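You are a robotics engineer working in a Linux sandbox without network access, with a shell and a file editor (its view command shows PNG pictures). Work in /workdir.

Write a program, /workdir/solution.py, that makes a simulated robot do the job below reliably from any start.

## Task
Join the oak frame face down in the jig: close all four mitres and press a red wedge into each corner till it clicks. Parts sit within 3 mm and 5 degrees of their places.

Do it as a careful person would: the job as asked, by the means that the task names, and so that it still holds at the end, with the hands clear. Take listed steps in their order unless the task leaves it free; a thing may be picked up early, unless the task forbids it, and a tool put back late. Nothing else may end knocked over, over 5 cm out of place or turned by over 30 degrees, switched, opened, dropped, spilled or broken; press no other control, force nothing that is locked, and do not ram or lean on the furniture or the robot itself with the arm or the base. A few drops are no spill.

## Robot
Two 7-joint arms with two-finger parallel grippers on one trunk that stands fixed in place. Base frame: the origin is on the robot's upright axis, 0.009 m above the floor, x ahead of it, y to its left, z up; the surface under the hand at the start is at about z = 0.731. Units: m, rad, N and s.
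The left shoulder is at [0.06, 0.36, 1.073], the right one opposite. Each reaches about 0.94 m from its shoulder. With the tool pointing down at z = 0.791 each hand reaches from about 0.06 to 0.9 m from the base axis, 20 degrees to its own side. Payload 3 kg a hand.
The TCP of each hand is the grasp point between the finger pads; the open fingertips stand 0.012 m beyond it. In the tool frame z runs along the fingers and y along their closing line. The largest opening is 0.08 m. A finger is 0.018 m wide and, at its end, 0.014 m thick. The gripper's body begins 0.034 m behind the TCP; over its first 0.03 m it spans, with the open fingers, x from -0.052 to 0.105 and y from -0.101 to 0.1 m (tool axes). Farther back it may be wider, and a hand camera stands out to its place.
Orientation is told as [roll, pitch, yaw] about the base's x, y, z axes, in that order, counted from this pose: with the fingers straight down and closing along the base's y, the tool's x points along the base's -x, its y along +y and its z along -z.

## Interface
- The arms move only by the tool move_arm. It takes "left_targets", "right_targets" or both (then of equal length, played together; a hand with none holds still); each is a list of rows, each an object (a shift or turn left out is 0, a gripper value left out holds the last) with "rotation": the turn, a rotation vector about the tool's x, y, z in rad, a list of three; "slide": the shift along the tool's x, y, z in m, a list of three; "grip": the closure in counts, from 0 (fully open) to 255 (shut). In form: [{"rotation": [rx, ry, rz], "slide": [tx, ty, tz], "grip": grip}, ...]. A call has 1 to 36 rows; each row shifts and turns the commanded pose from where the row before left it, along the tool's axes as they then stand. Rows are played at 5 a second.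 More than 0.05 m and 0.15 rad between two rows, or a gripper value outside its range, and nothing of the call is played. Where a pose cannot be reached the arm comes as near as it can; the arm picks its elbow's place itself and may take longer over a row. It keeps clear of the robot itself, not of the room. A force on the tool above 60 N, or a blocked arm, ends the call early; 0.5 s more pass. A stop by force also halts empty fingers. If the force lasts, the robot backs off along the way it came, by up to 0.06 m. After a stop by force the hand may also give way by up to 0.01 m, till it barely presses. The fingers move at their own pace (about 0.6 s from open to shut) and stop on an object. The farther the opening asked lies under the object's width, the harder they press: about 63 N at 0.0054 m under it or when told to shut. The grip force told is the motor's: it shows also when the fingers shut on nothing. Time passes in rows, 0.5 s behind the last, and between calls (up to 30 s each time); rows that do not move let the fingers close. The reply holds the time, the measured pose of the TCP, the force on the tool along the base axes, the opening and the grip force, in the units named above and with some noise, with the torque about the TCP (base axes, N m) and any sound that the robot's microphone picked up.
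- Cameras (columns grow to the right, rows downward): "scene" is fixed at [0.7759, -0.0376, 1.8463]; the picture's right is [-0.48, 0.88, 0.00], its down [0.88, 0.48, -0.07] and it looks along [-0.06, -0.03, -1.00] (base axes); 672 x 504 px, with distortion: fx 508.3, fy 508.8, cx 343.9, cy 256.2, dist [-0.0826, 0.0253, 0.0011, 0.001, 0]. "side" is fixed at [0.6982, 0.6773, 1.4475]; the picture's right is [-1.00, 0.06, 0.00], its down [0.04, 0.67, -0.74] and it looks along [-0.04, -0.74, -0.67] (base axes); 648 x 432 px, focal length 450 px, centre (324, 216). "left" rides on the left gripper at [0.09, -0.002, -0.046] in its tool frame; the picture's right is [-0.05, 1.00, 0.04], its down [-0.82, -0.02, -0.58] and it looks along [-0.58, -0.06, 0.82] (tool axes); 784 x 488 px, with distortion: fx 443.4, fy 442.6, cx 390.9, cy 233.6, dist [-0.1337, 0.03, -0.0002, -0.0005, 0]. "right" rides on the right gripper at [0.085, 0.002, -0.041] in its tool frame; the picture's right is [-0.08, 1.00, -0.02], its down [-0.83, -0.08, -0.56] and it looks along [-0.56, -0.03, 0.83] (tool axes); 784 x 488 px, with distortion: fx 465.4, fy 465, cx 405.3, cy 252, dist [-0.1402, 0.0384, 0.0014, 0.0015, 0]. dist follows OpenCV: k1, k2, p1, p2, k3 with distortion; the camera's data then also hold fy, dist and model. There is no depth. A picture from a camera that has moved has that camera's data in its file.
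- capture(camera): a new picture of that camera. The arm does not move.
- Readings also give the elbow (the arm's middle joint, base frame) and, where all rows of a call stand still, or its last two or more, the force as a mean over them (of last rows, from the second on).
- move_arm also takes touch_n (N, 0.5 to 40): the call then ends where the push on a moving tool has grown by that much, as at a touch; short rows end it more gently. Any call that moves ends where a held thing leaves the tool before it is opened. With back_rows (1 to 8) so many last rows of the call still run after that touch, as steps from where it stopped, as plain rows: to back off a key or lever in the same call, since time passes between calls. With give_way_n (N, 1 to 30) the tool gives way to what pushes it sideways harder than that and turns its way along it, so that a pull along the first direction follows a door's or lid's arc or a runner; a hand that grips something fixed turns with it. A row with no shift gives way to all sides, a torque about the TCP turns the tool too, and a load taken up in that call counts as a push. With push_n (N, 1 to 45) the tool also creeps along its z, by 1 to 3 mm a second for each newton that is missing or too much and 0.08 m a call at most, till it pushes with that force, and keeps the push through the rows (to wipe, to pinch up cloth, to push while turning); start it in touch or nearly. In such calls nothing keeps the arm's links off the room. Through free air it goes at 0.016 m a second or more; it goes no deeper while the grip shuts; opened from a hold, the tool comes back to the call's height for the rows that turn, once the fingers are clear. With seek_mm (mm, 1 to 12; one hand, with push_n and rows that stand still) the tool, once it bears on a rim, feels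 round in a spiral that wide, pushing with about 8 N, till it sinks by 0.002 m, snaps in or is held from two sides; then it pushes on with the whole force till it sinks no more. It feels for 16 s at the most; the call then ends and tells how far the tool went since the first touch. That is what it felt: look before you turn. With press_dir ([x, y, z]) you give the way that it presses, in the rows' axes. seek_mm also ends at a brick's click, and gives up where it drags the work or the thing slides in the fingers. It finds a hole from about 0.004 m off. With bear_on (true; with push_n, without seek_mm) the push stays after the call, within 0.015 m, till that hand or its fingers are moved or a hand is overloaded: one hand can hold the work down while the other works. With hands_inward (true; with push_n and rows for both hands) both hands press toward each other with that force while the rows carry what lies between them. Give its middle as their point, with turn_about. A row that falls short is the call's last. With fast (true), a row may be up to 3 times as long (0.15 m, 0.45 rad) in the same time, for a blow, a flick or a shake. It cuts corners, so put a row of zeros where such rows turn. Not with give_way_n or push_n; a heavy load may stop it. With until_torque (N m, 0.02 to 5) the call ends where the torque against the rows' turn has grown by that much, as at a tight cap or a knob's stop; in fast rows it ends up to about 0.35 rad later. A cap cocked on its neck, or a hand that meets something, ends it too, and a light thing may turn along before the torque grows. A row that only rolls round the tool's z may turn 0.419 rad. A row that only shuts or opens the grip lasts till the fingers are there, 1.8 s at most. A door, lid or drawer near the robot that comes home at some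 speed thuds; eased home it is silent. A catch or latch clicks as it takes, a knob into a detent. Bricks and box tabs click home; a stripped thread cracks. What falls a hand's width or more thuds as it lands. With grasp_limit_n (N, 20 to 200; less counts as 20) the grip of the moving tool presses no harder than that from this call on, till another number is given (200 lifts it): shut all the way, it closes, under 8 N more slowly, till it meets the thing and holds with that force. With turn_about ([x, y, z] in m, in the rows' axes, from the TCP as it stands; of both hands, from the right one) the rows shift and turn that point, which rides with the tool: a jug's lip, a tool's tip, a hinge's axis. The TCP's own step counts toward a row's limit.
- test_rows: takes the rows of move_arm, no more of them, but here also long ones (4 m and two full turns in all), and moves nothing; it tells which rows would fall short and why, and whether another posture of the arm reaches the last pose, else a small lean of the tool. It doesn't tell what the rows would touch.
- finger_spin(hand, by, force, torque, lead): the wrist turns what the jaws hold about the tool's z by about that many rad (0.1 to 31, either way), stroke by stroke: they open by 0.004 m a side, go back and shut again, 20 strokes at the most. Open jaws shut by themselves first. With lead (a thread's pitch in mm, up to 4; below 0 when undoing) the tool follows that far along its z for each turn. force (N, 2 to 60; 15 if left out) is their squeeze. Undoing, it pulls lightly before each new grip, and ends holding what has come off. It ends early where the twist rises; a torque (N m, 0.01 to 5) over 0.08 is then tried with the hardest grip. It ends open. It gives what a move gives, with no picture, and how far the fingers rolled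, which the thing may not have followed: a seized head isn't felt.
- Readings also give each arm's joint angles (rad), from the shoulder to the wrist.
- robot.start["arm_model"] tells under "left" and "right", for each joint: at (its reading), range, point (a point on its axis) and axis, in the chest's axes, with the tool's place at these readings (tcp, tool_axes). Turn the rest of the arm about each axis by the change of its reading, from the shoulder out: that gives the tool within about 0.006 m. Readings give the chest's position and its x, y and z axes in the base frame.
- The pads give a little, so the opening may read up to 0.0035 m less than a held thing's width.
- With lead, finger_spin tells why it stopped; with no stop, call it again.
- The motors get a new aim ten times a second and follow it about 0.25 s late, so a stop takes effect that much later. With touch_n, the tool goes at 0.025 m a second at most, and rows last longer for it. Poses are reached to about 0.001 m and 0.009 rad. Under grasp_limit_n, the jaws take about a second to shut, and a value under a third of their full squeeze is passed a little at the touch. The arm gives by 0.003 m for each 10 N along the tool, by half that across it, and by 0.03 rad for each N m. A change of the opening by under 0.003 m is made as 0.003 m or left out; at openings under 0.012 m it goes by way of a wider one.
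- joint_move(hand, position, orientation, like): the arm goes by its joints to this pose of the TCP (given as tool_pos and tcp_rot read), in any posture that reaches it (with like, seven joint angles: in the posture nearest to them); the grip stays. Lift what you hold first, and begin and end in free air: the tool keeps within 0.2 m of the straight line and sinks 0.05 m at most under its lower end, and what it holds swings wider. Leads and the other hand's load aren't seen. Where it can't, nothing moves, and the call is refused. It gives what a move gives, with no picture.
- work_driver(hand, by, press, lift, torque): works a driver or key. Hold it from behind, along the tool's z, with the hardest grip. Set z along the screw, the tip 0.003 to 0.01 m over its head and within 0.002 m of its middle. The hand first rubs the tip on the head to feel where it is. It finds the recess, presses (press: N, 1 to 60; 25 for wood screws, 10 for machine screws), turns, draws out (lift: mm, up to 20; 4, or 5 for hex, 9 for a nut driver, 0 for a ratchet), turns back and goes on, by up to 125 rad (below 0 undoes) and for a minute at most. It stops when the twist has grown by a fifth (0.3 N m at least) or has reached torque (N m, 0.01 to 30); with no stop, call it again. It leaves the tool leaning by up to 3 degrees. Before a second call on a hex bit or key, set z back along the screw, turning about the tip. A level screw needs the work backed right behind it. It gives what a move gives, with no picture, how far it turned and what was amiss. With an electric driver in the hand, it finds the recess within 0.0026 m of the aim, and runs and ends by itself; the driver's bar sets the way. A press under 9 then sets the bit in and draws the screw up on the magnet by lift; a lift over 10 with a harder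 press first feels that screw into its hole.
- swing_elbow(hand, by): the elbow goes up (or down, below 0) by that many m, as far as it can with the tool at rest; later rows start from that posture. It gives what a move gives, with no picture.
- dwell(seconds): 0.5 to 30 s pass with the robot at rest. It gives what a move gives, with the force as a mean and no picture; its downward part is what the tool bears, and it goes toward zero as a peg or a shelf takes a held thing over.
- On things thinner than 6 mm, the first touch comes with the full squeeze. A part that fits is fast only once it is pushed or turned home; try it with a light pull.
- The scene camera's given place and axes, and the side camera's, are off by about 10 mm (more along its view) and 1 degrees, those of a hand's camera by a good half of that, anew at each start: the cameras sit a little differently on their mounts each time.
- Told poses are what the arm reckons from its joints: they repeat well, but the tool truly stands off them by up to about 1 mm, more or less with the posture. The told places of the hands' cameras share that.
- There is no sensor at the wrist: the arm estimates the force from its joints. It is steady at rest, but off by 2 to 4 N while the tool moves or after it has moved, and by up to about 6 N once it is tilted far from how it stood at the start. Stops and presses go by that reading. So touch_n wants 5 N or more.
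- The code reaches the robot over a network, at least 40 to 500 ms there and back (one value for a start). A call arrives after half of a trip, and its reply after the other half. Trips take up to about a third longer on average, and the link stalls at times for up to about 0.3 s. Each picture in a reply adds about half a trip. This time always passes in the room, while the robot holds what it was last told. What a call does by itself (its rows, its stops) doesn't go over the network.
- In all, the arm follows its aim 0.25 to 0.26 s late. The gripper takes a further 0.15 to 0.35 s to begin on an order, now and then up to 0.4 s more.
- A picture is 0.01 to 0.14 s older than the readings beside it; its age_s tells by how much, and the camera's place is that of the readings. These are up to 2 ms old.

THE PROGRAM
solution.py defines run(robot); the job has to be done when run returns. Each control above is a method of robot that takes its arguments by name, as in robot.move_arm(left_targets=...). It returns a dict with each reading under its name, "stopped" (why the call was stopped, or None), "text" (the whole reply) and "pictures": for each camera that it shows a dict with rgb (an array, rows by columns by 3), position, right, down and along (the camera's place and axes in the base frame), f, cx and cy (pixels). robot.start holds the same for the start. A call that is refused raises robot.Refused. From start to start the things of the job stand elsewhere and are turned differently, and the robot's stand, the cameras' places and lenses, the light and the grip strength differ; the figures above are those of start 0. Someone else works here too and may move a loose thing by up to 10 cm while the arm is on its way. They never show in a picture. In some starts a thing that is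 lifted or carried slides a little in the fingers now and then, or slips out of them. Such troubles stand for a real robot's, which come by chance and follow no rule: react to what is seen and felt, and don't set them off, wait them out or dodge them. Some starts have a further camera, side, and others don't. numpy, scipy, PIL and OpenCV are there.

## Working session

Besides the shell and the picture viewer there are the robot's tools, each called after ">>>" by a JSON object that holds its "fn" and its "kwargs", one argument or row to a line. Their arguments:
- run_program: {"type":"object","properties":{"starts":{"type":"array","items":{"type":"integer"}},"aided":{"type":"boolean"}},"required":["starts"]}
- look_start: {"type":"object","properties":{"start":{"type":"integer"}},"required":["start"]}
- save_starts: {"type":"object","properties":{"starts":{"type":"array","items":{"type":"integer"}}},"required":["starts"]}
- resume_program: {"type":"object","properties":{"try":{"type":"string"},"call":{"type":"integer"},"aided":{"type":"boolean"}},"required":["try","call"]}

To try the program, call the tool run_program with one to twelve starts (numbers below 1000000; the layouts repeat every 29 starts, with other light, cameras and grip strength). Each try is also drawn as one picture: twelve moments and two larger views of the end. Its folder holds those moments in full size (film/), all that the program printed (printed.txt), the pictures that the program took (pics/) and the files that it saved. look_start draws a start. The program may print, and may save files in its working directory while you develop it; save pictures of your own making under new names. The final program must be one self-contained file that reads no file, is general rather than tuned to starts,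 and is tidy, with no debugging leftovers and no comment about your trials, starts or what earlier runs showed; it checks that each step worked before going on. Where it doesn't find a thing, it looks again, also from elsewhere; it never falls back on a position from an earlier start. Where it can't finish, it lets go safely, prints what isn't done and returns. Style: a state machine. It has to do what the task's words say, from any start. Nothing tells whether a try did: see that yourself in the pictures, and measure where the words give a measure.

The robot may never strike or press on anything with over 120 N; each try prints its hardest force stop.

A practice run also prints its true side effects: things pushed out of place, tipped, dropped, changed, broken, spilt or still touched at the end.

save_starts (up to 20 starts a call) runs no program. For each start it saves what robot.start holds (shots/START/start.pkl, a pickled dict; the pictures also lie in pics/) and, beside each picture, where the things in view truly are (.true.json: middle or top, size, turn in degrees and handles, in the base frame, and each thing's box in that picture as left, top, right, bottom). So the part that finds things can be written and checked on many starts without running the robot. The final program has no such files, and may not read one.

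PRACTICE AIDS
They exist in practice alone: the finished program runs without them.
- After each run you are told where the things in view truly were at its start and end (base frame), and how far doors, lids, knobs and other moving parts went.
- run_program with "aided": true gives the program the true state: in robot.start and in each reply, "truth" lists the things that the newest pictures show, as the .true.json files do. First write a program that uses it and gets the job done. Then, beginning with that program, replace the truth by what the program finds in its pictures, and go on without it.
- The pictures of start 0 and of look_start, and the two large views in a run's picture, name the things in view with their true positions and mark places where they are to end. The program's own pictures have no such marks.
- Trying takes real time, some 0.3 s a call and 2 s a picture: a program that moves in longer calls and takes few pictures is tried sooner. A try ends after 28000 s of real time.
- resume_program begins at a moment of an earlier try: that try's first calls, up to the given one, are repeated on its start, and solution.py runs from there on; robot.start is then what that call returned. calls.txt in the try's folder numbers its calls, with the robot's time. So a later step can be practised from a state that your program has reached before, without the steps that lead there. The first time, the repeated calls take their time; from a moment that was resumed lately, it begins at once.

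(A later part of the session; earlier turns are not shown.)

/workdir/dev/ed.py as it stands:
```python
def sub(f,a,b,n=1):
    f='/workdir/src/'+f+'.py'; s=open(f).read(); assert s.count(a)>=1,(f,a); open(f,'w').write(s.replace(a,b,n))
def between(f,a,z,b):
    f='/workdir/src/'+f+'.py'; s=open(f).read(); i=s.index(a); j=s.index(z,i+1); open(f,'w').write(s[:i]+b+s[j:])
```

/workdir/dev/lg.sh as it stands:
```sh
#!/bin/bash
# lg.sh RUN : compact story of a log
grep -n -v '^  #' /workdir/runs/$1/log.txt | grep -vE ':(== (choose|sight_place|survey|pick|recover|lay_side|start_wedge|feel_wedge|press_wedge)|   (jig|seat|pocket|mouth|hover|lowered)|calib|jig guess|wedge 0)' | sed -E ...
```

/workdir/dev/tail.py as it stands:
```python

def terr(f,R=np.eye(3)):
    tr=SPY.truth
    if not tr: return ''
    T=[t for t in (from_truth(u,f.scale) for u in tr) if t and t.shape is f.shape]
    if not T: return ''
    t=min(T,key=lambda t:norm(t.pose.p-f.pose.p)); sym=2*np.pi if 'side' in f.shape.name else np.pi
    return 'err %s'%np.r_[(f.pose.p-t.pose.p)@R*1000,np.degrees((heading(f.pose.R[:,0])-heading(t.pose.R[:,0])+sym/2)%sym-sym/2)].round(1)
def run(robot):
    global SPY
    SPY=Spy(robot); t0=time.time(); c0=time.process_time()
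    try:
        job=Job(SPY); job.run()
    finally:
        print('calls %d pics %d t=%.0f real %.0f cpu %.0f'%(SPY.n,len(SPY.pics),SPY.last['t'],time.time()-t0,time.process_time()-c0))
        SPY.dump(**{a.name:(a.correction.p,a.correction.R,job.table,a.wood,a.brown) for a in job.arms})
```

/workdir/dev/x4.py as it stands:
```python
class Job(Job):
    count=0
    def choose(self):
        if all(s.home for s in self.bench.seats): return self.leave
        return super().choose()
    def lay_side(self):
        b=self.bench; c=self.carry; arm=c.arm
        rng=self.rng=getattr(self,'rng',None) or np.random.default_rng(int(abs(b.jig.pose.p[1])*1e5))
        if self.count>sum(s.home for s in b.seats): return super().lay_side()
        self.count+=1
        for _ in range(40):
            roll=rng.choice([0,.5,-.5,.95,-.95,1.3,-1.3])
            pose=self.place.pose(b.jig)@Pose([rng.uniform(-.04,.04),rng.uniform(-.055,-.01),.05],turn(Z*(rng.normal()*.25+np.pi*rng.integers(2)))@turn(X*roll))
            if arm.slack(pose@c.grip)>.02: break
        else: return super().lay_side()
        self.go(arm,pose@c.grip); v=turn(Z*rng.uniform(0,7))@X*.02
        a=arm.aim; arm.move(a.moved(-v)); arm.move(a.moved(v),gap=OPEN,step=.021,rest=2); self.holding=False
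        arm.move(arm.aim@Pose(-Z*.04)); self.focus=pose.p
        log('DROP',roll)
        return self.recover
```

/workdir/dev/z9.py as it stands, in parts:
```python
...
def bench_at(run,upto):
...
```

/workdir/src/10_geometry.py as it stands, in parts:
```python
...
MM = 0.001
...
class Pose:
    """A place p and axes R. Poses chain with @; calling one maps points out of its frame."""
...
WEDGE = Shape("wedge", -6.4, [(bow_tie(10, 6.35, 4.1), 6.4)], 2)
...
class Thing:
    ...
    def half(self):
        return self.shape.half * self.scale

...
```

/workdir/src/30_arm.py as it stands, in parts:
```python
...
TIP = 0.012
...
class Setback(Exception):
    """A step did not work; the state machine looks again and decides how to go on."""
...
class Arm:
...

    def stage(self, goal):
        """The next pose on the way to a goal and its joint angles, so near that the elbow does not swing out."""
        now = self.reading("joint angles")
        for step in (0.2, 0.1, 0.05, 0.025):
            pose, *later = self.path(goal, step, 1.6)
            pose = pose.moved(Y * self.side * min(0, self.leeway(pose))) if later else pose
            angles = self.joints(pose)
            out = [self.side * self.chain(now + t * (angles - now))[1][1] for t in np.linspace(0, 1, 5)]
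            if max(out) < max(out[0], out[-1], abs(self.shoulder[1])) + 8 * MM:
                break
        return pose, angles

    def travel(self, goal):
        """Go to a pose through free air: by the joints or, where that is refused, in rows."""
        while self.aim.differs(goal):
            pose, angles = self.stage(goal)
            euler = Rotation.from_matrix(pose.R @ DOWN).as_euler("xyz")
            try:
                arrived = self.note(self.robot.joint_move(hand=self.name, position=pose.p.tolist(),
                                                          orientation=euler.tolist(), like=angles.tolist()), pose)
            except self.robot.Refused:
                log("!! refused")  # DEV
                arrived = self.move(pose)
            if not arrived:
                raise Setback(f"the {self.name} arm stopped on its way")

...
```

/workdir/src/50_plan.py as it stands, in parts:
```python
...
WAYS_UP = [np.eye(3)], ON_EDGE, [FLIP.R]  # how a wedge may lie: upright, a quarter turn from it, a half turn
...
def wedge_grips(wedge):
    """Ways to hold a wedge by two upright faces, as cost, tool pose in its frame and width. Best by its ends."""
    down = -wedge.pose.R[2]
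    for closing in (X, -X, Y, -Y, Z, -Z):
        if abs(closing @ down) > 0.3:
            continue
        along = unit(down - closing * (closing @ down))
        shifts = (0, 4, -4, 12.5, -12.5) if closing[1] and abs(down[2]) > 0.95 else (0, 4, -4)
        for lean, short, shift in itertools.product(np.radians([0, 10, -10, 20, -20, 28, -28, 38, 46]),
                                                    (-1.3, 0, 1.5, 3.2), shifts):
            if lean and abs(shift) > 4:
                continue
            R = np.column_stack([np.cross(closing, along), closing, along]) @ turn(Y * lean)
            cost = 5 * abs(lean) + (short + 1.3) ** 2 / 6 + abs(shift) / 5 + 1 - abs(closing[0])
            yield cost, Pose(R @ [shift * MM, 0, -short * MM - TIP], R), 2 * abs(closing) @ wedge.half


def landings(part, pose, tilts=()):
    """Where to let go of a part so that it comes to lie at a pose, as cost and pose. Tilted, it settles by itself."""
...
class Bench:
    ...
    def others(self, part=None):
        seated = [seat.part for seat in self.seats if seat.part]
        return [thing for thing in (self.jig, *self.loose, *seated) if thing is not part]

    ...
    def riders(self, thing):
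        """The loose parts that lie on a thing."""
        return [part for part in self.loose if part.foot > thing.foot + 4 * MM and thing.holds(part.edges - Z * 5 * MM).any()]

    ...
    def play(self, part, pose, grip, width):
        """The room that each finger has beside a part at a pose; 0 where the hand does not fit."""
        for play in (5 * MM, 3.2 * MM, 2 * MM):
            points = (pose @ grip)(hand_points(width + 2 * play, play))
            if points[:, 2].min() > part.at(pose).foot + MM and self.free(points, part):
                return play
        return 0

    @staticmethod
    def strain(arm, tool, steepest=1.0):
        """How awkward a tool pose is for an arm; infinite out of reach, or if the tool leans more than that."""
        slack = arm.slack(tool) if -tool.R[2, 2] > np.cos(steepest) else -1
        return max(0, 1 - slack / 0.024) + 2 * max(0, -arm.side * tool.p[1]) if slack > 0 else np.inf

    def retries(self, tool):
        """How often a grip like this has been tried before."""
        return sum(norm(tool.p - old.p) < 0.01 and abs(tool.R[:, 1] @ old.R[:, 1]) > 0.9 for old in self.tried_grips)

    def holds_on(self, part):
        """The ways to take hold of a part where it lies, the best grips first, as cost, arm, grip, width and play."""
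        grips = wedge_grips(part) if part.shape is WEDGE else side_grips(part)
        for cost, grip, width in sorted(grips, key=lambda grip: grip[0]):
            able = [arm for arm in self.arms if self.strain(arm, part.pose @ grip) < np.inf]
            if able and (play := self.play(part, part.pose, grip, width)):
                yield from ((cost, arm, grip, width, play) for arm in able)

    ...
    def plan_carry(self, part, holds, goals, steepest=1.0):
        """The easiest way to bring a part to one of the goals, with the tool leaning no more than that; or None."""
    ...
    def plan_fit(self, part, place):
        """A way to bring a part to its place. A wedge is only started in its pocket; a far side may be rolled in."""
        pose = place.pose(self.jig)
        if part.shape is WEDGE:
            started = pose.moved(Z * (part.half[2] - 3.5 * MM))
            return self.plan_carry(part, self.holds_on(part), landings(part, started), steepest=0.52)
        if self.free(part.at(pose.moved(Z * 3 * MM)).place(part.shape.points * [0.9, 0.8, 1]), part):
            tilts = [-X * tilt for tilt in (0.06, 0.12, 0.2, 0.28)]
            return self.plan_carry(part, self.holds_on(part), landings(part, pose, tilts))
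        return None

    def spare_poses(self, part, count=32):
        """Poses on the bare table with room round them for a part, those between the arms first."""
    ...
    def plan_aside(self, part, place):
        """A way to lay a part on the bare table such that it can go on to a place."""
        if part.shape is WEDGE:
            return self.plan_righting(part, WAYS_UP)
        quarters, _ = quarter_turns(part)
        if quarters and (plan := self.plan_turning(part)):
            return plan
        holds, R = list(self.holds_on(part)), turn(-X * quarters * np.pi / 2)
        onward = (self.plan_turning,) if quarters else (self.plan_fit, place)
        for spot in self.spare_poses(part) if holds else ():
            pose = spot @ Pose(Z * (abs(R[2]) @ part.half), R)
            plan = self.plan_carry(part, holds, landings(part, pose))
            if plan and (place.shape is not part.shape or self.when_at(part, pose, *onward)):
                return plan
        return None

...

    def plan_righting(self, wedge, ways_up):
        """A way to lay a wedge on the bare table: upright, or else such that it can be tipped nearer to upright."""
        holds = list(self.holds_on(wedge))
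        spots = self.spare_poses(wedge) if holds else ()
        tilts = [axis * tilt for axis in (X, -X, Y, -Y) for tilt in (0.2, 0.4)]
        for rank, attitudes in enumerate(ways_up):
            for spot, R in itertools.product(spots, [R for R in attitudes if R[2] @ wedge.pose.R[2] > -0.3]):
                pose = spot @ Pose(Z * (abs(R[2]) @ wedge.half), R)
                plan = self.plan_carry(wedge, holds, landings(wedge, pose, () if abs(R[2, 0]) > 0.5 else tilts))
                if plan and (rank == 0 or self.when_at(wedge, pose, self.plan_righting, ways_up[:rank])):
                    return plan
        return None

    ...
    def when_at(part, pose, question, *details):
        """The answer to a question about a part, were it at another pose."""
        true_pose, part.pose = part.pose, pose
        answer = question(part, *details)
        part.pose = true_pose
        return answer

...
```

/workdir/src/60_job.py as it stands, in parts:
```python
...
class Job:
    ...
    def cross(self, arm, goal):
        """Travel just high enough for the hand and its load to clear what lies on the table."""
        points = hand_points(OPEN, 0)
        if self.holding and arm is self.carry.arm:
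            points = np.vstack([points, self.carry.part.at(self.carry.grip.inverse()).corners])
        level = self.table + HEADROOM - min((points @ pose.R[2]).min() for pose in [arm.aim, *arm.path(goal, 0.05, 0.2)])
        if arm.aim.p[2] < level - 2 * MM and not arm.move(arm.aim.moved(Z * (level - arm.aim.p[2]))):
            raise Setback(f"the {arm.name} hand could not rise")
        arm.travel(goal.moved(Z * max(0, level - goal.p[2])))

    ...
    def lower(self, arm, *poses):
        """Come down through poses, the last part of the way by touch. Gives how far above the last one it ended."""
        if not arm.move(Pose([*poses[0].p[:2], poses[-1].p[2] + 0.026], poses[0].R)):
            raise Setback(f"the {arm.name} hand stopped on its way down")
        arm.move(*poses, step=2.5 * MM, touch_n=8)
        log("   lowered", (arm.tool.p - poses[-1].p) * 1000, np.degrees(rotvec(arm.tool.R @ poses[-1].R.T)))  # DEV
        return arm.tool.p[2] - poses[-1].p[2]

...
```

View /workdir/runs/028_start894/film.png

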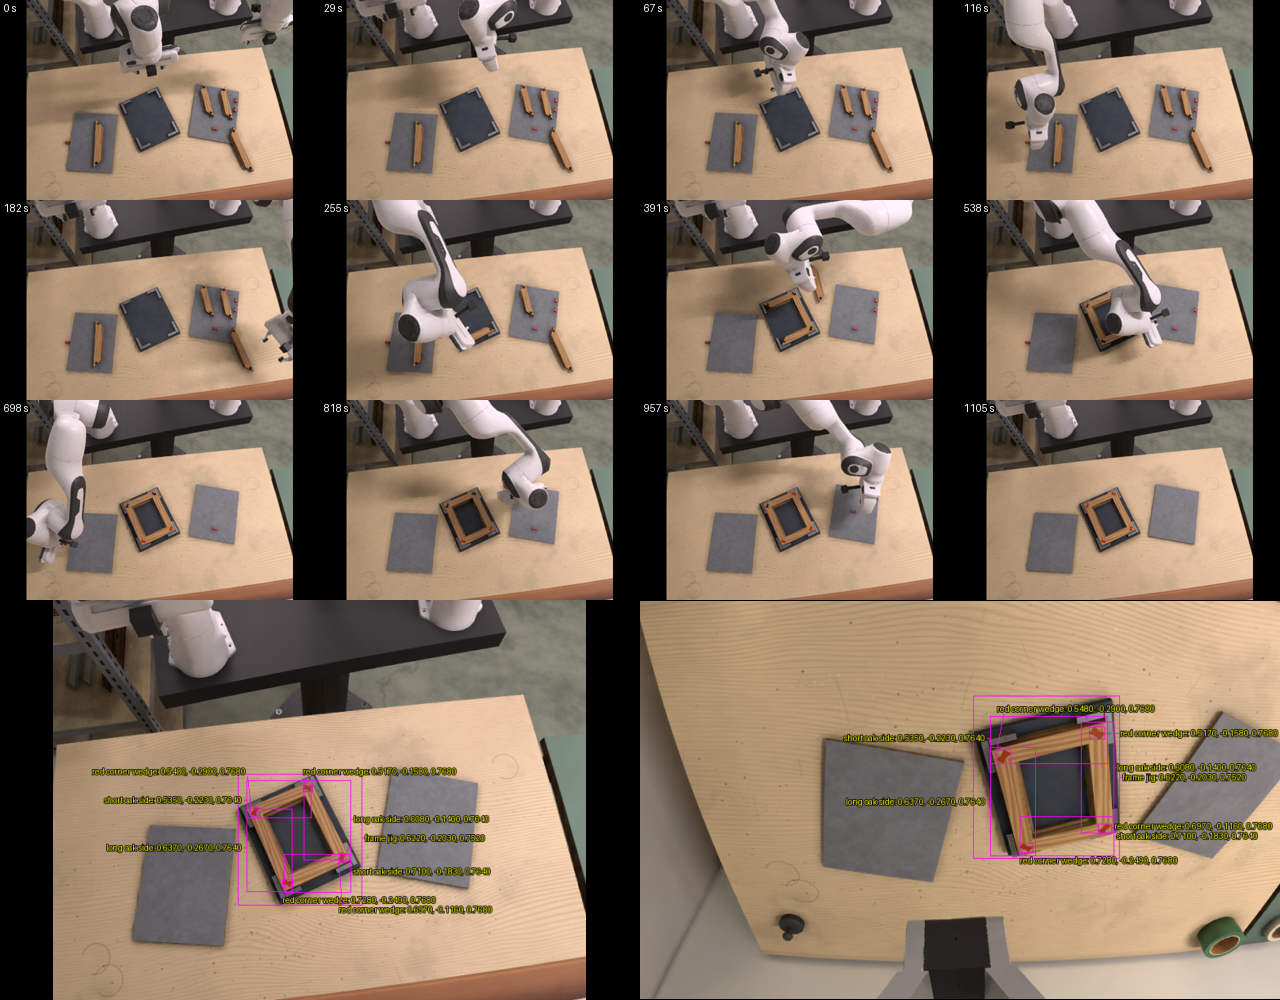

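```bash
cd /workdir/dev && export OMP_NUM_THREADS=1 OPENBLAS_NUM_THREADS=1 && cp -r ../src ../bak/src_028 && python - <<'E'
from ed import *
between('50_plan','    def plan_righting(self','    @staticmethod\n    def when_at','''    def plan_righting(self, wedge):
        """A way to lay a wedge on the bare table: upright, or else such that it can be tipped nearer to upright.
        One that lies on something else is taken off it in any case."""
        @lru_cache(None)
        def leads_on(pose, rank):
            return rank == 0 or riding or self.when_at(wedge, pose, plan, rank)

        def plan(wedge, ranks):
            holds = list(self.holds_on(wedge))
            for rank in range(ranks if holds else 0):
                for pose in (pose for pose in poses[rank] if pose.R[2] @ wedge.pose.R[2] > -0.3):
                    carry = self.plan_carry(wedge, holds, landings(wedge, pose, () if abs(pose.R[2, 0]) > 0.5 else tilts))
                    if carry and leads_on(pose, rank):
                        return carry
            return None

        spots = self.spare_poses(wedge, 64)
        poses = [[spot @ Pose(Z * (abs(R[2]) @ wedge.half), R) for spot in spots for R in ways] for ways in WAYS_UP]
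        tilts = [axis * tilt for axis in (X, -X, Y, -Y) for tilt in (0.2, 0.4)]
        riding = any(wedge in self.riders(thing) for thing in self.others(wedge))
        return plan(wedge, len(poses))

''')
sub('50_plan','return self.plan_righting(part, WAYS_UP)','return self.plan_righting(part)')
sub('50_plan','''        for lean, short, shift in itertools.product(np.radians([0, 10, -10, 20, -20, 28, -28, 38, 46]),
                                                    (-1.3, 0, 1.5, 3.2), shifts):
            if lean and abs(shift) > 4:
                continue
''','''        for lean, short, shift in itertools.product(np.radians([0, 10, -10, 20, -20, 28, -28, 38, 46]),
                                                    (-1.3, 0, 1.5, 3.2), shifts):
            if lean and abs(shift) > 4:
                continue
''')
sub('50_plan','''            yield cost, Pose(R @ [shift * MM, 0, -short * MM - TIP], R), 2 * abs(closing) @ wedge.half''','''            cost += LOOSE * (abs(shift) > 4)
            yield cost, Pose(R @ [shift * MM, 0, -short * MM - TIP], R), 2 * abs(closing) @ wedge.half''')
sub('50_plan','''LEANS = ''','''LOOSE = 12  # the cost of a grip in which a wedge can twist
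LEANS = ''')
sub('50_plan','''            return self.plan_carry(part, self.holds_on(part), landings(part, started), steepest=0.52)''','''            firm = itertools.takewhile(lambda hold: hold[0] < LOOSE, self.holds_on(part))
            return self.plan_carry(part, firm, landings(part, started), steepest=0.52)''')
sub('30_arm','''                raise Setback(f"the {self.name} arm stopped on its way")''','''                raise self.halt()''')
sub('30_arm','''    def stage(self''','''    def halt(self):
        return Setback(f"the {self.name} arm stopped short: {self.reply['stopped'] or 'out of reach'}")

    def stage(self''')
sub('60_job','raise Setback(f"the {arm.name} hand could not rise")','raise arm.halt()')
sub('60_job','raise Setback(f"the {arm.name} hand stopped on its way down")','raise arm.halt()')
E
cat > z10.py <<'E'
from z9 import *
for upto in (623,691):
    b=bench_at('028_start876',upto)
    w=[p for p in b.loose if p.shape is WEDGE and p.pose.R[2,2]<0][0]
    t=time.time(); c=b.plan_righting(w); print(c and c.goal.p,time.time()-t)
    w.pose=Pose([.5,.21,b.ground.height+w.half[2]],w.pose.R)
    t=time.time(); c=b.plan_righting(w); print(c and c.goal.p,time.time()-t)
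    b.loose=[p for p in b.loose if p.shape is WEDGE]
    t=time.time(); c=b.plan_righting(w); print(c and c.goal.p,time.time()-t)
E
timeout 550 python z10.py; cat z4.py z5.py | head -80
```

```text
[0.5  0.21 0.75] 0.5429747104644775
[0.53 0.33 0.75] 20.467533826828003
[0.38 0.   0.75] 5.33040189743042
[0.5  0.21 0.75] 0.4295954704284668
[0.5  0.21 0.75] 2.316549301147461
[0.38 0.   0.75] 4.969403266906738
from data import *
import sys
def bench_for(s):
    F=Fake(load(s)); arms=[Arm(F,'left'),Arm(F,'right')]; T=truth(s)
    names={}
    for cam in ('left','right','side'):
        try: T+=[t for t in truth(s,cam) if all(t['centre']!=u['centre'] for u in T)]
        except FileNotFoundError: pass
    j=[t for t in T if 'jig' in t['name']][0]; sc=j['size'][0]/.26; jig=from_truth(j,sc)
    g=Ground(jig.foot); g.votes[:]=1
    for t in T:
        if 'board' in t['name']:
            q=Pose(t['centre'],turn(Z*np.radians(t['yaw']))).local(g.points); g.votes[(abs(q[...,:2])<np.array(t['size'][:2])/2).all(-1)]=-1
    b=Bench(arms,g); b.move_jig(jig)
    b.loose=[from_truth(t,sc) for t in T if 'oak' in t['name'] or 'wedge' in t['name']]
    return b
if __name__=='__main__':
    b=bench_for(0); far=max(b.loose,key=lambda p:p.pose.p[0]); b.loose=[p for p in b.loose if p.shape is not LONG]
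    t=time.time(); print(desc(far),b.can_lift(far)); r=b.plan_shove(far); print(time.time()-t); print(r and (r[0].name,r[1].p,r[2].p,np.degrees(yaw_and_lean(r[1].R)[1]),r[0].slack(r[1])))
    for s in (3,6,12,13,8,28):
        b=bench_for(s); b.loose=[]
        for seat in b.seats: seat.part=Thing(seat.shape,seat.pose(b.jig),b.jig.scale); seat.home=True
        for seat in b.seats:
            t=time.time(); c=b.plan_aside(seat.part,seat); out=[s,seat.middle[:2],c and (c.arm.name,c.goal.p[:2])]
            if c:
                side=seat.part.at(c.goal); b.loose=[side]; lib.is_red=lambda *a:True
                for w in wedges_in(side):
                    w=w.at(w.pose@FLIP); b.loose=[side,w]; out.append(len(b.riders(side)))
                    for k in range(4):
                        d=b.plan_aside(w,b.pockets[0]); out.append(d and round(d.goal.R[2,2],1))
                        if not d or d.goal.R[2,2]>.7: break
                        R=d.goal.R; k=abs(R[2]).argmax(); u=R[:,k]*np.sign(R[2,k]); w.pose=Pose([*d.goal.p[:2],b.ground.height+.0064],turn(unit(np.cross(u,Z))*np.arccos(min(1,u[2])))@R)
                b.loose=[]
            print(*out,'%.1fs'%(time.time()-t))
from z4 import *
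b=bench_for(0); far=max(b.loose,key=lambda p:p.pose.p[0]); b.loose=[p for p in b.loose if p.shape is not LONG]
while not b.can_lift(far):
    t=time.time(); r=b.plan_shove(far); print(time.time()-t,r and (r[0].name,r[1].p*1000,r[2].p*1000,np.degrees(yaw_and_lean(r[1].R)[1]),r[0].slack(r[1])))
    if not r: break
    far.pose=far.pose.moved((r[2].p-r[1].p)*.85)
b=bench_for(3); b.loose=[]
for seat in b.seats: seat.part=Thing(seat.shape,seat.pose(b.jig),b.jig.scale); seat.home=True
for p in ((.44,0),(.5,0),(.8,-.4),(.75,.25),(.55,-.5)):
    o=[]
    for yaw in range(0,360,45):
        w=Thing(WEDGE,Pose([*p,b.ground.height+.0069],turn(Z*np.radians(yaw+90))@turn(X*np.pi/2)),1.08); b.loose=[w]
        d=b.plan_aside(w,b.pockets[0]); o.append(d and '%.1f'%d.goal.R[2,2])
    print(p,o)
```

```bash
cd /workdir/dev && export OMP_NUM_THREADS=1 OPENBLAS_NUM_THREADS=1 && timeout 550 python z4.py | cut -c1-150; cd .. && cat src/*.py dev/head.py dev/x4.py dev/tail.py > solution.py
```

```text
short side p=[ 923. -418.  751.] rpy=[  0.   0. -89.] s=0.9462 sup=0.00 False
0.8308546543121338
('right', array([ 0.95, -0.42,  0.77]), array([ 0.92, -0.42,  0.77]), array([ -8.99, -37.95,   0.  ]), np.float64(-0.004949035603358243))
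3 (0, -67) ('right', array([0.5, 0. ])) 1 -1.0 -0.4 0.9 1 -1.0 -0.4 0.9 7.0s
3 (0, 67) ('left', array([0.5, 0. ])) 1 -1.0 -0.4 0.9 1 -1.0 -0.4 0.9 7.1s
3 (92, 0) ('left', array([0.5, 0. ])) 1 -1.0 -0.4 0.9 1 -1.0 -0.4 0.9 6.8s
3 (-92, 0) ('right', array([0.5, 0. ])) 1 -1.0 -0.4 0.9 1 -1.0 -0.4 0.9 6.9s
6 (0, -67) ('right', array([0.44, 0.  ])) 1 -1.0 -0.4 0.9 1 -1.0 -0.4 0.9 6.5s
6 (0, 67) ('left', array([0.44, 0.  ])) 1 -1.0 -0.4 0.9 1 -1.0 -0.4 0.9 6.8s
6 (92, 0) ('right', array([0.44, 0.  ])) 1 -1.0 -0.4 0.9 1 -1.0 -0.4 0.9 6.4s
6 (-92, 0) ('right', array([0.44, 0.  ])) 1 -1.0 -0.4 0.9 1 -1.0 -0.4 0.9 6.4s
12 (0, -67) ('right', array([0.5, 0. ])) 1 -1.0 -0.2 0.9 1 -1.0 -0.2 0.9 8.4s
12 (0, 67) ('right', array([0.5, 0. ])) 1 -1.0 -0.2 0.9 1 -1.0 -0.2 0.9 8.3s
12 (92, 0) ('right', array([0.5, 0. ])) 1 -1.0 -0.4 0.9 1 -1.0 -0.4 0.9 2.7s
12 (-92, 0) ('left', array([0.5, 0. ])) 1 -1.0 -0.4 0.9 1 -1.0 -0.4 0.9 2.6s
13 (0, -67) ('right', array([0.51, 0.  ])) 1 -1.0 -0.4 0.9 1 -1.0 -0.4 0.9 7.5s
13 (0, 67) ('right', array([0.51, 0.  ])) 1 -1.0 -0.4 0.9 1 -1.0 -0.4 0.9 7.8s
13 (92, 0) ('right', array([0.51, 0.  ])) 1 -1.0 -0.4 0.9 1 -1.0 -0.4 0.9 8.4s
13 (-92, 0) None 0.0s
8 (0, -67) ('right', array([0.52, 0.  ])) 1 -1.0 -0.4 0.9 1 -1.0 -0.4 0.9 6.5s
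8 (0, 67) ('right', array([0.52, 0.  ])) 1 -1.0 -0.4 0.9 1 -1.0 -0.4 0.9 7.0s
8 (92, 0) ('right', array([0.52, 0.  ])) 1 -1.0 -0.4 0.9 1 -1.0 -0.4 0.9 7.9s
8 (-92, 0) ('left', array([0.52, 0.  ])) 1 -1.0 -0.4 0.9 1 -1.0 -0.4 0.9 8.0s
28 (0, -67) ('right', array([0.53, 0.  ])) 1 -1.0 -0.4 0.9 1 -1.0 -0.4 0.9 8.4s
28 (0, 67) None 0.0s
28 (92, 0) ('right', array([0.53, 0.  ])) 1 -1.0 -0.4 0.9 1 -1.0 -0.4 0.9 2.7s
28 (-92, 0) ('left', array([0.53, 0.  ])) 1 -1.0 -0.4 0.9 1 -1.0 -0.4 0.9 2.8s
```

>>> {"fn": "run_program", "kwargs": {
  "starts": [1,14,9,22],
  "aided": true
}}

```text
start 1: the program ran to its end; ended at 979 s after 688 calls; force stops 0; side effects: none; picture: runs/029_start1/film.png
truly, at the start (base frame, m): frame jig middle [0.707, -0.12, 0.756], turned 89.0 degrees; long oak side middle [0.723, 0.27, 0.763], turned -18.0 degrees; short oak side middle [0.765, -0.406, 0.763], turned 162.0 degrees; long oak side middle [0.733, 0.162, 0.763], turned 163.0 degrees; short oak side middle [0.728, -0.465, 0.763], turned -35.0 degrees; red corner wedge middle [0.642, -0.322, 0.759], turned -39.0 degrees; red corner wedge middle [0.622, -0.352, 0.759], turned -89.0 degrees; red corner wedge middle [0.636, -0.504, 0.759], turned -18.0 degrees; red corner wedge middle [0.631, -0.406, 0.759], turned -39.0 degrees; long side board middle [0.743, 0.19, 0.748], turned -97.0 degrees; short side board middle [0.692, -0.426, 0.748], turned -110.0 degrees
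truly, at the end (base frame, m): frame jig middle [0.707, -0.121, 0.756], turned 89.0 degrees; long oak side middle [0.954, -0.129, 0.754], turned 100.0 degrees; short oak side middle [0.705, -0.212, 0.768], turned -1.0 degrees; long oak side middle [0.773, -0.122, 0.768], turned 89.0 degrees; short oak side middle [0.708, -0.03, 0.768], turned 179.0 degrees; red corner wedge middle [0.642, -0.322, 0.759], turned -39.0 degrees; red corner wedge middle [0.622, -0.352, 0.759], turned -89.0 degrees; red corner wedge middle [0.636, -0.504, 0.759], turned -18.0 degrees; red corner wedge middle [0.631, -0.406, 0.759], turned -39.0 degrees
lay_side: the left arm stopped short: stopped (left hand): the held thing left the tool; the commanded pose is now the measured one
choose: no long side is in sight and within reach
choose: no long side is in sight and within reach
choose: no long side is in sight and within reach
choose: no long side is in sight and within reach
Not done: the long side at (0, 67) mm in the jig; the wedge at (95, 70) mm in the jig; the wedge at (95, -70) mm in the jig; the wedge at (-95, 70) mm in the jig; the wedge at (-95, -70) mm in the jig
calls 688 pics 153 t=979 real 815 cpu 191

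start 14: the program ran to its end; ended at 752 s after 523 calls; force stops 0; side effects: none; picture: runs/029_start14/film.png
truly, at the start (base frame, m): frame jig middle [0.672, -0.071, 0.762], turned -76.0 degrees; long oak side middle [0.654, 0.277, 0.77], turned -62.0 degrees; short oak side middle [0.81, -0.281, 0.769], turned 33.0 degrees; long oak side middle [0.555, 0.111, 0.77], turned -165.0 degrees; short oak side middle [0.755, -0.439, 0.769], turned -10.0 degrees; red corner wedge middle [0.623, -0.43, 0.764], turned 74.0 degrees; red corner wedge middle [0.698, -0.342, 0.764], turned -3.0 degrees; red corner wedge middle [0.705, -0.479, 0.764], turned -84.0 degrees; red corner wedge middle [0.645, -0.475, 0.764], turned -55.0 degrees; long side board middle [0.624, 0.207, 0.754], turned -86.0 degrees; short side board middle [0.728, -0.374, 0.753], turned -93.0 degrees
truly, at the end (base frame, m): frame jig middle [0.672, -0.071, 0.762], turned -76.0 degrees; long oak side middle [0.604, -0.087, 0.775], turned -76.0 degrees; short oak side middle [0.694, -0.163, 0.775], turned 14.0 degrees; long oak side middle [0.739, -0.054, 0.775], turned 104.0 degrees; short oak side middle [0.649, 0.022, 0.775], turned -166.0 degrees; red corner wedge middle [0.623, -0.43, 0.764], turned 74.0 degrees; red corner wedge middle [0.698, -0.342, 0.764], turned -3.0 degrees; red corner wedge middle [0.705, -0.479, 0.764], turned -84.0 degrees; red corner wedge middle [0.645, -0.475, 0.764], turned -55.0 degrees
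Not done: the wedge at (95, 70) mm in the jig; the wedge at (95, -70) mm in the jig; the wedge at (-95, 70) mm in the jig; the wedge at (-95, -70) mm in the jig
calls 523 pics 104 t=752 real 620 cpu 120

start 9: the program ran to its end; ended at 1474 s after 859 calls; force stops 0; side effects: none; picture: runs/029_start9/film.png
truly, at the start (base frame, m): frame jig middle [0.656, -0.056, 0.747], turned -96.0 degrees; long oak side middle [0.627, 0.321, 0.754], turned 13.0 degrees; short oak side middle [0.776, -0.326, 0.754], turned 177.0 degrees; long oak side middle [0.664, 0.232, 0.754], turned -159.0 degrees; short oak side middle [0.757, -0.418, 0.754], turned 161.0 degrees; red corner wedge middle [0.686, -0.248, 0.75], turned -61.0 degrees; red corner wedge middle [0.656, -0.381, 0.75], turned -147.0 degrees; red corner wedge middle [0.767, -0.466, 0.75], turned -160.0 degrees; red corner wedge middle [0.724, -0.457, 0.75], turned 179.0 degrees; long side board middle [0.634, 0.262, 0.738], turned -70.0 degrees
truly, at the end (base frame, m): frame jig middle [0.656, -0.056, 0.747], turned -96.0 degrees; long oak side middle [0.586, -0.049, 0.76], turned -96.0 degrees; short oak side middle [0.647, -0.151, 0.76], turned -6.0 degrees; long oak side middle [0.725, -0.063, 0.76], turned 84.0 degrees; short oak side middle [0.666, 0.039, 0.76], turned 174.0 degrees; red corner wedge middle [1.032, -0.595, 0.74], turned 35.0 degrees; red corner wedge middle [0.656, -0.381, 0.75], turned -147.0 degrees; red corner wedge middle [0.767, -0.466, 0.75], turned -160.0 degrees; red corner wedge middle [0.724, -0.457, 0.75], turned 179.0 degrees
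pick: the wedge is not where it was
Not done: the wedge at (95, 70) mm in the jig; the wedge at (95, -70) mm in the jig; the wedge at (-95, 70) mm in the jig; the wedge at (-95, -70) mm in the jig
calls 859 pics 155 t=1474 real 1032 cpu 161

start 22: the program ran to its end; ended at 1021 s after 607 calls; force stops 0; side effects: none; picture: runs/029_start22/film.png
truly, at the start (base frame, m): frame jig middle [0.626, -0.211, 0.744], turned -104.0 degrees; long oak side middle [0.596, -0.583, 0.751], turned -178.0 degrees; short oak side middle [0.617, 0.021, 0.751], turned -46.0 degrees; long oak side middle [0.552, -0.483, 0.751], turned -180.0 degrees; short oak side middle [0.628, 0.099, 0.751], turned 174.0 degrees; red corner wedge middle [0.636, 0.168, 0.746], turned 150.0 degrees; red corner wedge middle [0.75, -0.007, 0.746], turned 132.0 degrees; red corner wedge middle [0.695, -0.027, 0.746], turned -123.0 degrees; red corner wedge middle [0.577, 0.167, 0.746], turned 177.0 degrees; short side board middle [0.65, 0.061, 0.735], turned 80.0 degrees; long side board middle [0.582, -0.516, 0.736], turned 94.0 degrees
truly, at the end (base frame, m): frame jig middle [0.626, -0.211, 0.744], turned -104.0 degrees; long oak side middle [0.559, -0.195, 0.757], turned -104.0 degrees; short oak side middle [0.649, -0.119, 0.757], turned 166.0 degrees; long oak side middle [0.693, -0.228, 0.757], turned 76.0 degrees; short oak side middle [0.603, -0.303, 0.757], turned -14.0 degrees; red corner wedge middle [0.636, 0.168, 0.746], turned 150.0 degrees; red corner wedge middle [0.75, -0.007, 0.746], turned 132.0 degrees; red corner wedge middle [0.695, -0.027, 0.746], turned -123.0 degrees; red corner wedge middle [0.577, 0.167, 0.746], turned 177.0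 degrees
pick: the fingers met something beside the short side
lay_aside: the left arm stopped short: stopped in row 8 (left hand): the held thing left the tool; the commanded pose is now the measured one
lay_side: the right arm stopped short: stopped in row 4 (right hand): the held thing left the tool; the commanded pose is now the measured one
Not done: the wedge at (95, 70) mm in the jig; the wedge at (95, -70) mm in the jig; the wedge at (-95, 70) mm in the jig; the wedge at (-95, -70) mm in the jig
calls 607 pics 116 t=1021 real 812 cpu 151
```

```bash
cd /workdir && dev/lg.sh 029_start1 150 | grep -v "adopt wedge" | tail -42; echo; dev/lg.sh 029_start9 170 | grep -B14 -A6 "not where"
```

```text
394: plan left short side p=[709.2 21.2 767.2] rpy=[-11.1 11.3 129.4] sup=0.7 grip [14.8 -3.4 12. ] [0. -0. 0.] [38.6 38.6] short side p=[496.5 0. 754
417:== lay_aside
424: held 0.6 [0.4 0.7 2.3] [0.0 3. 0.2] err [-0.8 -0.6 -2.7 -0. ]
425: SLID
439: seek ('short side p=[497.8 -0.4 754.0] rpy=[0. 0. 89.8] sup=0.6', np.float64(135.5845982159726))
440: adopt short side p=[497.8 -0.4 754.0] rpy=[0. 0. 89.8] sup=0.6 err [-0.1 -0.5 0.1 -0.2]
468: plan right short side p=[497.8 -0.4 754.0] rpy=[0. 0. 89.8] sup=0.6 grip [-14.8 -3.4 12. ] [0. -0. 0.] [38.6 38.6] short side p=[0. 0. 0.] rpy=[0
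493: held 0.6 [-0.2 -0.4 -0.7 ] [-0.0 -0.2 -0.2] err [0. 0.1 -0.2 -0.1]
499: pushed [0.5 -1.7 0.1] 2.48301146841316
514: plan right short side p=[765.3 -405.4 763.6] rpy=[-0. 0. 162.4] sup=0.7 grip [-14.8 -3.4 12. ] [0. -0. 0.] [38.6 38.6] short side p=[0. 0. 0.] rp
533:DROP -0.5
550: bar 0.7 [703.9 -215.8 761.2] ('short side p=[708.3 -214.0 773.1 ] rpy=[-25.1 -2.0 -5.3] sup=0.8', np.float64(85.2196926292765))
558: seek ('short side p=[708.2 -213.9 772.9] rpy=[-24.9 -2.2 -5.3] sup=0.8', np.float64(166.8230129186134))
559: adopt short side p=[708.2 -213.9 772.9] rpy=[-24.9 -2.2 -5.3] sup=0.8 err [0.2 0.1 1. -0.3]
562: plan right short side p=[708.2 -213.9 772.9] rpy=[-24.9 -2.2 -5.3] sup=0.8 grip [-14.8 -3.4 12. ] [0. -0. 0.] [38.6 38.6] short side p=[496.5 0. 
573:== lay_aside
580: held 0.6 [0.5 -0.2 4.4] [0.0 5.5 -0. ] err [-0.6 0.7 -5.1 0. ]
581: SLID
595: seek ('short side p=[496.8 -0.0 753.7] rpy=[0. -0. 89.8] sup=0.6', np.float64(136.416669344159))
596: adopt short side p=[496.8 -0.0 753.7] rpy=[0. -0. 89.8] sup=0.6 err [-0.2 -0.1 -0.2 -0.1]
611: plan right short side p=[496.8 -0.0 753.7] rpy=[0. -0. 89.8] sup=0.6 grip [0. -3.4 12. ] [0. -0. 0.] [38.6 38.6] short side p=[0. 0. 0.] rpy=[0. 
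628: held 0.6 [-0.1 -0.2 -1.2] [-0.1 -0.1 -0.1] err [0.4 0.1 -0.1 0.3]
629: SLID
635: pushed [-0.2 -1.1 -0.0] 2.48301146841307
651:!! no long side is in sight and within reach
667: bar 0.7 [936.5 -108.3 761.2] ('long side p=[952.1 -130.8 756.9] rpy=[-0. 0. 99.9] sup=0.6', np.float64(49.2536349315754))
678: seek ('long side p=[953.2 -129.1 753.9] rpy=[-0. 0. 99.6] sup=0.6', np.float64(133.105685157828))
679: adopt long side p=[953.2 -129.1 753.9] rpy=[-0. 0. 99.6] sup=0.6 err [-0.8 -0.1 -0.1 -0.3]
715:!! no long side is in sight and within reach
734: bar 0.7 [938.8 -99. 761.2] ('long side p=[951.7 -130.9 757.6] rpy=[-0. 0. 99.9] sup=0.6', np.float64(42.52980481816876))
745: seek ('long side p=[953.3 -129.4 753.7] rpy=[-0. 0. 99.6] sup=0.6', np.float64(131.4298751601668))
746: adopt long side p=[953.3 -129.4 753.7] rpy=[-0. 0. 99.6] sup=0.6 err [-0.6 -0.4 -0.3 -0.3]
782:!! no long side is in sight and within reach
801: bar 0.7 [935.8 -108.7 761.2] ('long side p=[950.4 -132.2 759.9] rpy=[-0. 0. 100.0] sup=0.6', np.float64(41.4374965134507))
812: seek ('long side p=[953.3 -129.2 753.5 ] rpy=[-0. 0. 99.7] sup=0.6', np.float64(133.7492038609648))
813: adopt long side p=[953.3 -129.2 753.5 ] rpy=[-0. 0. 99.7] sup=0.6 err [-0.6 -0.2 -0.5 -0.3]
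849:!! no long side is in sight and within reach
868: bar 0.7 [938.5 -103.1 761.2] ('long side p=[951.8 -130.7 757.3] rpy=[-0. 0. 99.8] sup=0.6', np.float64(44.034463485682))
879: seek ('long side p=[953.4 -129.2 753.5] rpy=[-0. 0. 99.7] sup=0.6', np.float64(135.5646868886405))
880: adopt long side p=[953.4 -129.2 753.5] rpy=[-0. 0. 99.7] sup=0.6 err [-0.6 -0.2 -0.4 -0.3]
916:== check_frame
930:== leave

365:== lay_aside
376: held 0.6 [0.0 -0.2 -0.9] [0.1 -0.3 -0.1] err [0.9 0.2 -0.4 -0.2]
377: SLID
391: seek ('short side p=[475.8 30.1 746.3] rpy=[0. 0. 90.0] sup=0.6', np.float64(113.6048689840454))
392: adopt short side p=[475.8 30.1 746.3] rpy=[0. 0. 90.0] sup=0.6 err [-0.2 -0.8 1.3 0. ]
406: plan right short side p=[475.8 30.1 746.3] rpy=[0. 0. 90.0] sup=0.6 grip [-15.5 -3.6 12. ] [0. -0. 0.] [40.1 40.1] short side p=[0. 0. 0.] rpy=[0. 0. 0.] sup=0.6
423: held 0.6 [-0.1 -0.1 0.0] [-0.1 -0.2 -0.0] err [0.5 0.4 -1.5 0.2]
429: pushed [0.0 -1.3 0.1 ] 2.56135809245081
444: plan right short side p=[775.9 -326.1 754.9] rpy=[-0. -0. 177.3] sup=0.8 grip [-15.5 -3.6 12. ] [0. -0. 0.] [40.1 40.1] short side p=[0. 0. 0.] rpy=[0. 0. 0.] sup=0.
462:DROP 1.3
479: bar 0.6 [667.8 -220.1 751.8] ('short side p=[661.2 -226.0 748.1] rpy=[5.6 2.0 175.0] sup=0.8', np.float64(71.6719369871624))
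487: seek ('short side p=[661.7 -225.2 746.0] rpy=[0. -0. 174.8] sup=0.8', np.float64(122.7772861402655))
488: adopt short side p=[661.7 -225.2 746.0] rpy=[0. -0. 174.8] sup=0.8 err [-0.3 -0.2 1.1 -0.1]
491: plan right wedge p=[686.1 -248.4 749.3] rpy=[0. 0. 163.9] sup=0.7 grip [0. 9.3 11.9] [-38. -0. 0.] [27.1 27.1] wedge p=[445.6 0. 740.4] rpy=[0. 0. -90.] sup=0.7
500:!! the wedge is not where it was
590: plan right short side p=[661.7 -225.2 746.0] rpy=[0. -0. 174.8] sup=0.8 grip [15.5 -3.6 15.6] [0. -0. 0.] [40.1 40.1] short side p=[0. 0. 0.] rpy=[0. 0. 0.] sup=0.8
611: held 0.6 [-0.0 0.7 -1.0] [-0.1 -0.1 0.3 ] err [0.4 -0.5 0.2 0.3]
612: SLID
618: pushed [0.3 -0.9 0.5] 2.561358092450705
631:== shove
639: nudged [0.2 -0.5 0.5] [-23.6 4.3 0. ]
```

```bash
cd /workdir && dev/lg.sh 029_start1 150 | grep -v "adopt wedge" | sed -n 14,45p; grep -B6 "held thing left" runs/029_start1/log.txt | cut -c1-150 | head -8
```

```text
176: seek ('long side p=[723.0 269.7 763.5] rpy=[0. -0. -18.4] sup=0.7', np.float64(160.800247600151))
177: adopt long side p=[723.0 269.7 763.5] rpy=[0. -0. -18.4] sup=0.7 err [0. -0.2 0.6 -0.5]
190: plan left long side p=[723.0 269.7 763.5] rpy=[0. -0. -18.4] sup=0.7 grip [50.6 -3.4 14.0] [0. 16.0 -0. ] [38.6 38.6] long side p=[-0. 1.4 2.0] r
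209:DROP -0.5
223: bar 0.9 [952.4 -134.7 761.2] ('long side p=[953.8 -129.6 753.0] rpy=[-0. -0. 99.6] sup=0.6', np.float64(71.0648393411084))
236: seek ('long side p=[953.3 -129.2 753.8] rpy=[-0. 0. 99.7] sup=0.6', np.float64(130.118775961649))
237: adopt long side p=[953.3 -129.2 753.8] rpy=[-0. 0. 99.7] sup=0.6 err [-0.6 -0.2 -0.2 -0.3]
241: plan left long side p=[732.9 161.1 763.7 ] rpy=[-0. -0. 163.2] sup=0.7 grip [47.3 -3.4 12. ] [0. -0. 0.] [38.6 38.6] long side p=[0. 3.6 4.4] rpy
259:!! the left arm stopped short: stopped (left hand): the held thing left the tool; the commanded pose is now the measured one
276: bar 0.8 [744.1 60.5 761.2] ('long side p=[740.3 59.3 760.3] rpy=[-6.0 -3.2 147.7] sup=0.7', np.float64(92.9372775516311))
283: seek ('long side p=[740.2 59.2 760.1 ] rpy=[-5.7 -3.3 147.7] sup=0.7', np.float64(173.9905656628914))
284: adopt long side p=[740.2 59.2 760.1 ] rpy=[-5.7 -3.3 147.7] sup=0.7 err [0.3 -0.8 1.1 -0.3]
300: plan right long side p=[740.2 59.2 760.1 ] rpy=[-5.7 -3.3 147.7] sup=0.7 grip [0. -3.4 12. ] [0. -0. 0.] [38.6 38.6] long side p=[0. 0. 0.] rpy=[
327: held 0.6 [-0.3 -0.2 0.8] [0.1 0.3 -0.1] err [0.2 0.6 -1.2 0.3]
328: SLID
334: pushed [0.5 -1.8 0.4] 2.683011468412487
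348: plan right short side p=[728.2 -464.8 763.3] rpy=[0. -0. -34.9] sup=0.7 grip [-14.8 -3.4 12. ] [0. -0. 0.] [38.6 38.6] short side p=[0. 0. 0.] rp
368:DROP 0.0
383: bar 0.7 [710.8 27.0 761.2] ('short side p=[709.4 20.9 766.0] rpy=[-11.3 10.5 129.2] sup=0.7', np.float64(79.2193052644898))
390: seek ('short side p=[709.2 21.2 767.2] rpy=[-11.1 11.3 129.4] sup=0.7', np.float64(147.5717458768513))
391: adopt short side p=[709.2 21.2 767.2] rpy=[-11.1 11.3 129.4] sup=0.7 err [-0.7 -0.8 0.3 0.4]
394: plan left short side p=[709.2 21.2 767.2] rpy=[-11.1 11.3 129.4] sup=0.7 grip [14.8 -3.4 12. ] [0. -0. 0.] [38.6 38.6] short side p=[496.5 0. 754
417:== lay_aside
424: held 0.6 [0.4 0.7 2.3] [0.0 3. 0.2] err [-0.8 -0.6 -2.7 -0. ]
425: SLID
439: seek ('short side p=[497.8 -0.4 754.0] rpy=[0. 0. 89.8] sup=0.6', np.float64(135.5845982159726))
440: adopt short side p=[497.8 -0.4 754.0] rpy=[0. 0. 89.8] sup=0.6 err [-0.1 -0.5 0.1 -0.2]
468: plan right short side p=[497.8 -0.4 754.0] rpy=[0. 0. 89.8] sup=0.6 grip [-14.8 -3.4 12. ] [0. -0. 0.] [38.6 38.6] short side p=[0. 0. 0.] rpy=[0
493: held 0.6 [-0.2 -0.4 -0.7 ] [-0.0 -0.2 -0.2] err [0. 0.1 -0.2 -0.1]
499: pushed [0.5 -1.7 0.1] 2.48301146841316
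514: plan right short side p=[765.3 -405.4 763.6] rpy=[-0. 0. 162.4] sup=0.7 grip [-14.8 -3.4 12. ] [0. -0. 0.] [38.6 38.6] short side p=[0. 0. 0.] rp
533:DROP -0.5
  #203 t=298.7 move l 2  p [689.  178.3 801.5] r [  0.     0.11 -16.73] F [0.5, 1.2, -0.1] E [ 330.  336. 1256.] gap 38.9 0N  
  #204 t=301.5 move l 11 {'touch_n': 8} p [688.7 178.4 775.5] r [  0.11   0.23 -16.73] F [0.3, 0.9, 1.2] E [ 339.  334. 1241.] gap 38.9 0N  
   lowered [0.1  0.13 0.02] [0.14 0.23 0.08]
  #205 t=303.1 move l 3  p [688.7 178.4 775.5] r [  0.11   0.11 -16.73] F [0.1, 0.93, 1.27] E [ 339.  334. 1241.] gap 28.9 59N  
== lay_side
  #206 t=304.2 move l 3  p [688.6 178.9 833.1] r [  0.     0.29 -16.73] F [-0.9, 1.4, -2.0] E [ 317.  338. 1273.] gap 28.9 59N  
  #207 t=305.6 join l 0  p [715.7  81.2 829.5] r [  4.18  -2.98 -44.98] F [1.9, 1.1, -3.3] E [ 348.  328. 1224.] gap 0.0 44N stopped (left hand): the 
!! the left arm stopped short: stopped (left hand): the held thing left the tool; the commanded pose is now the measured one
```

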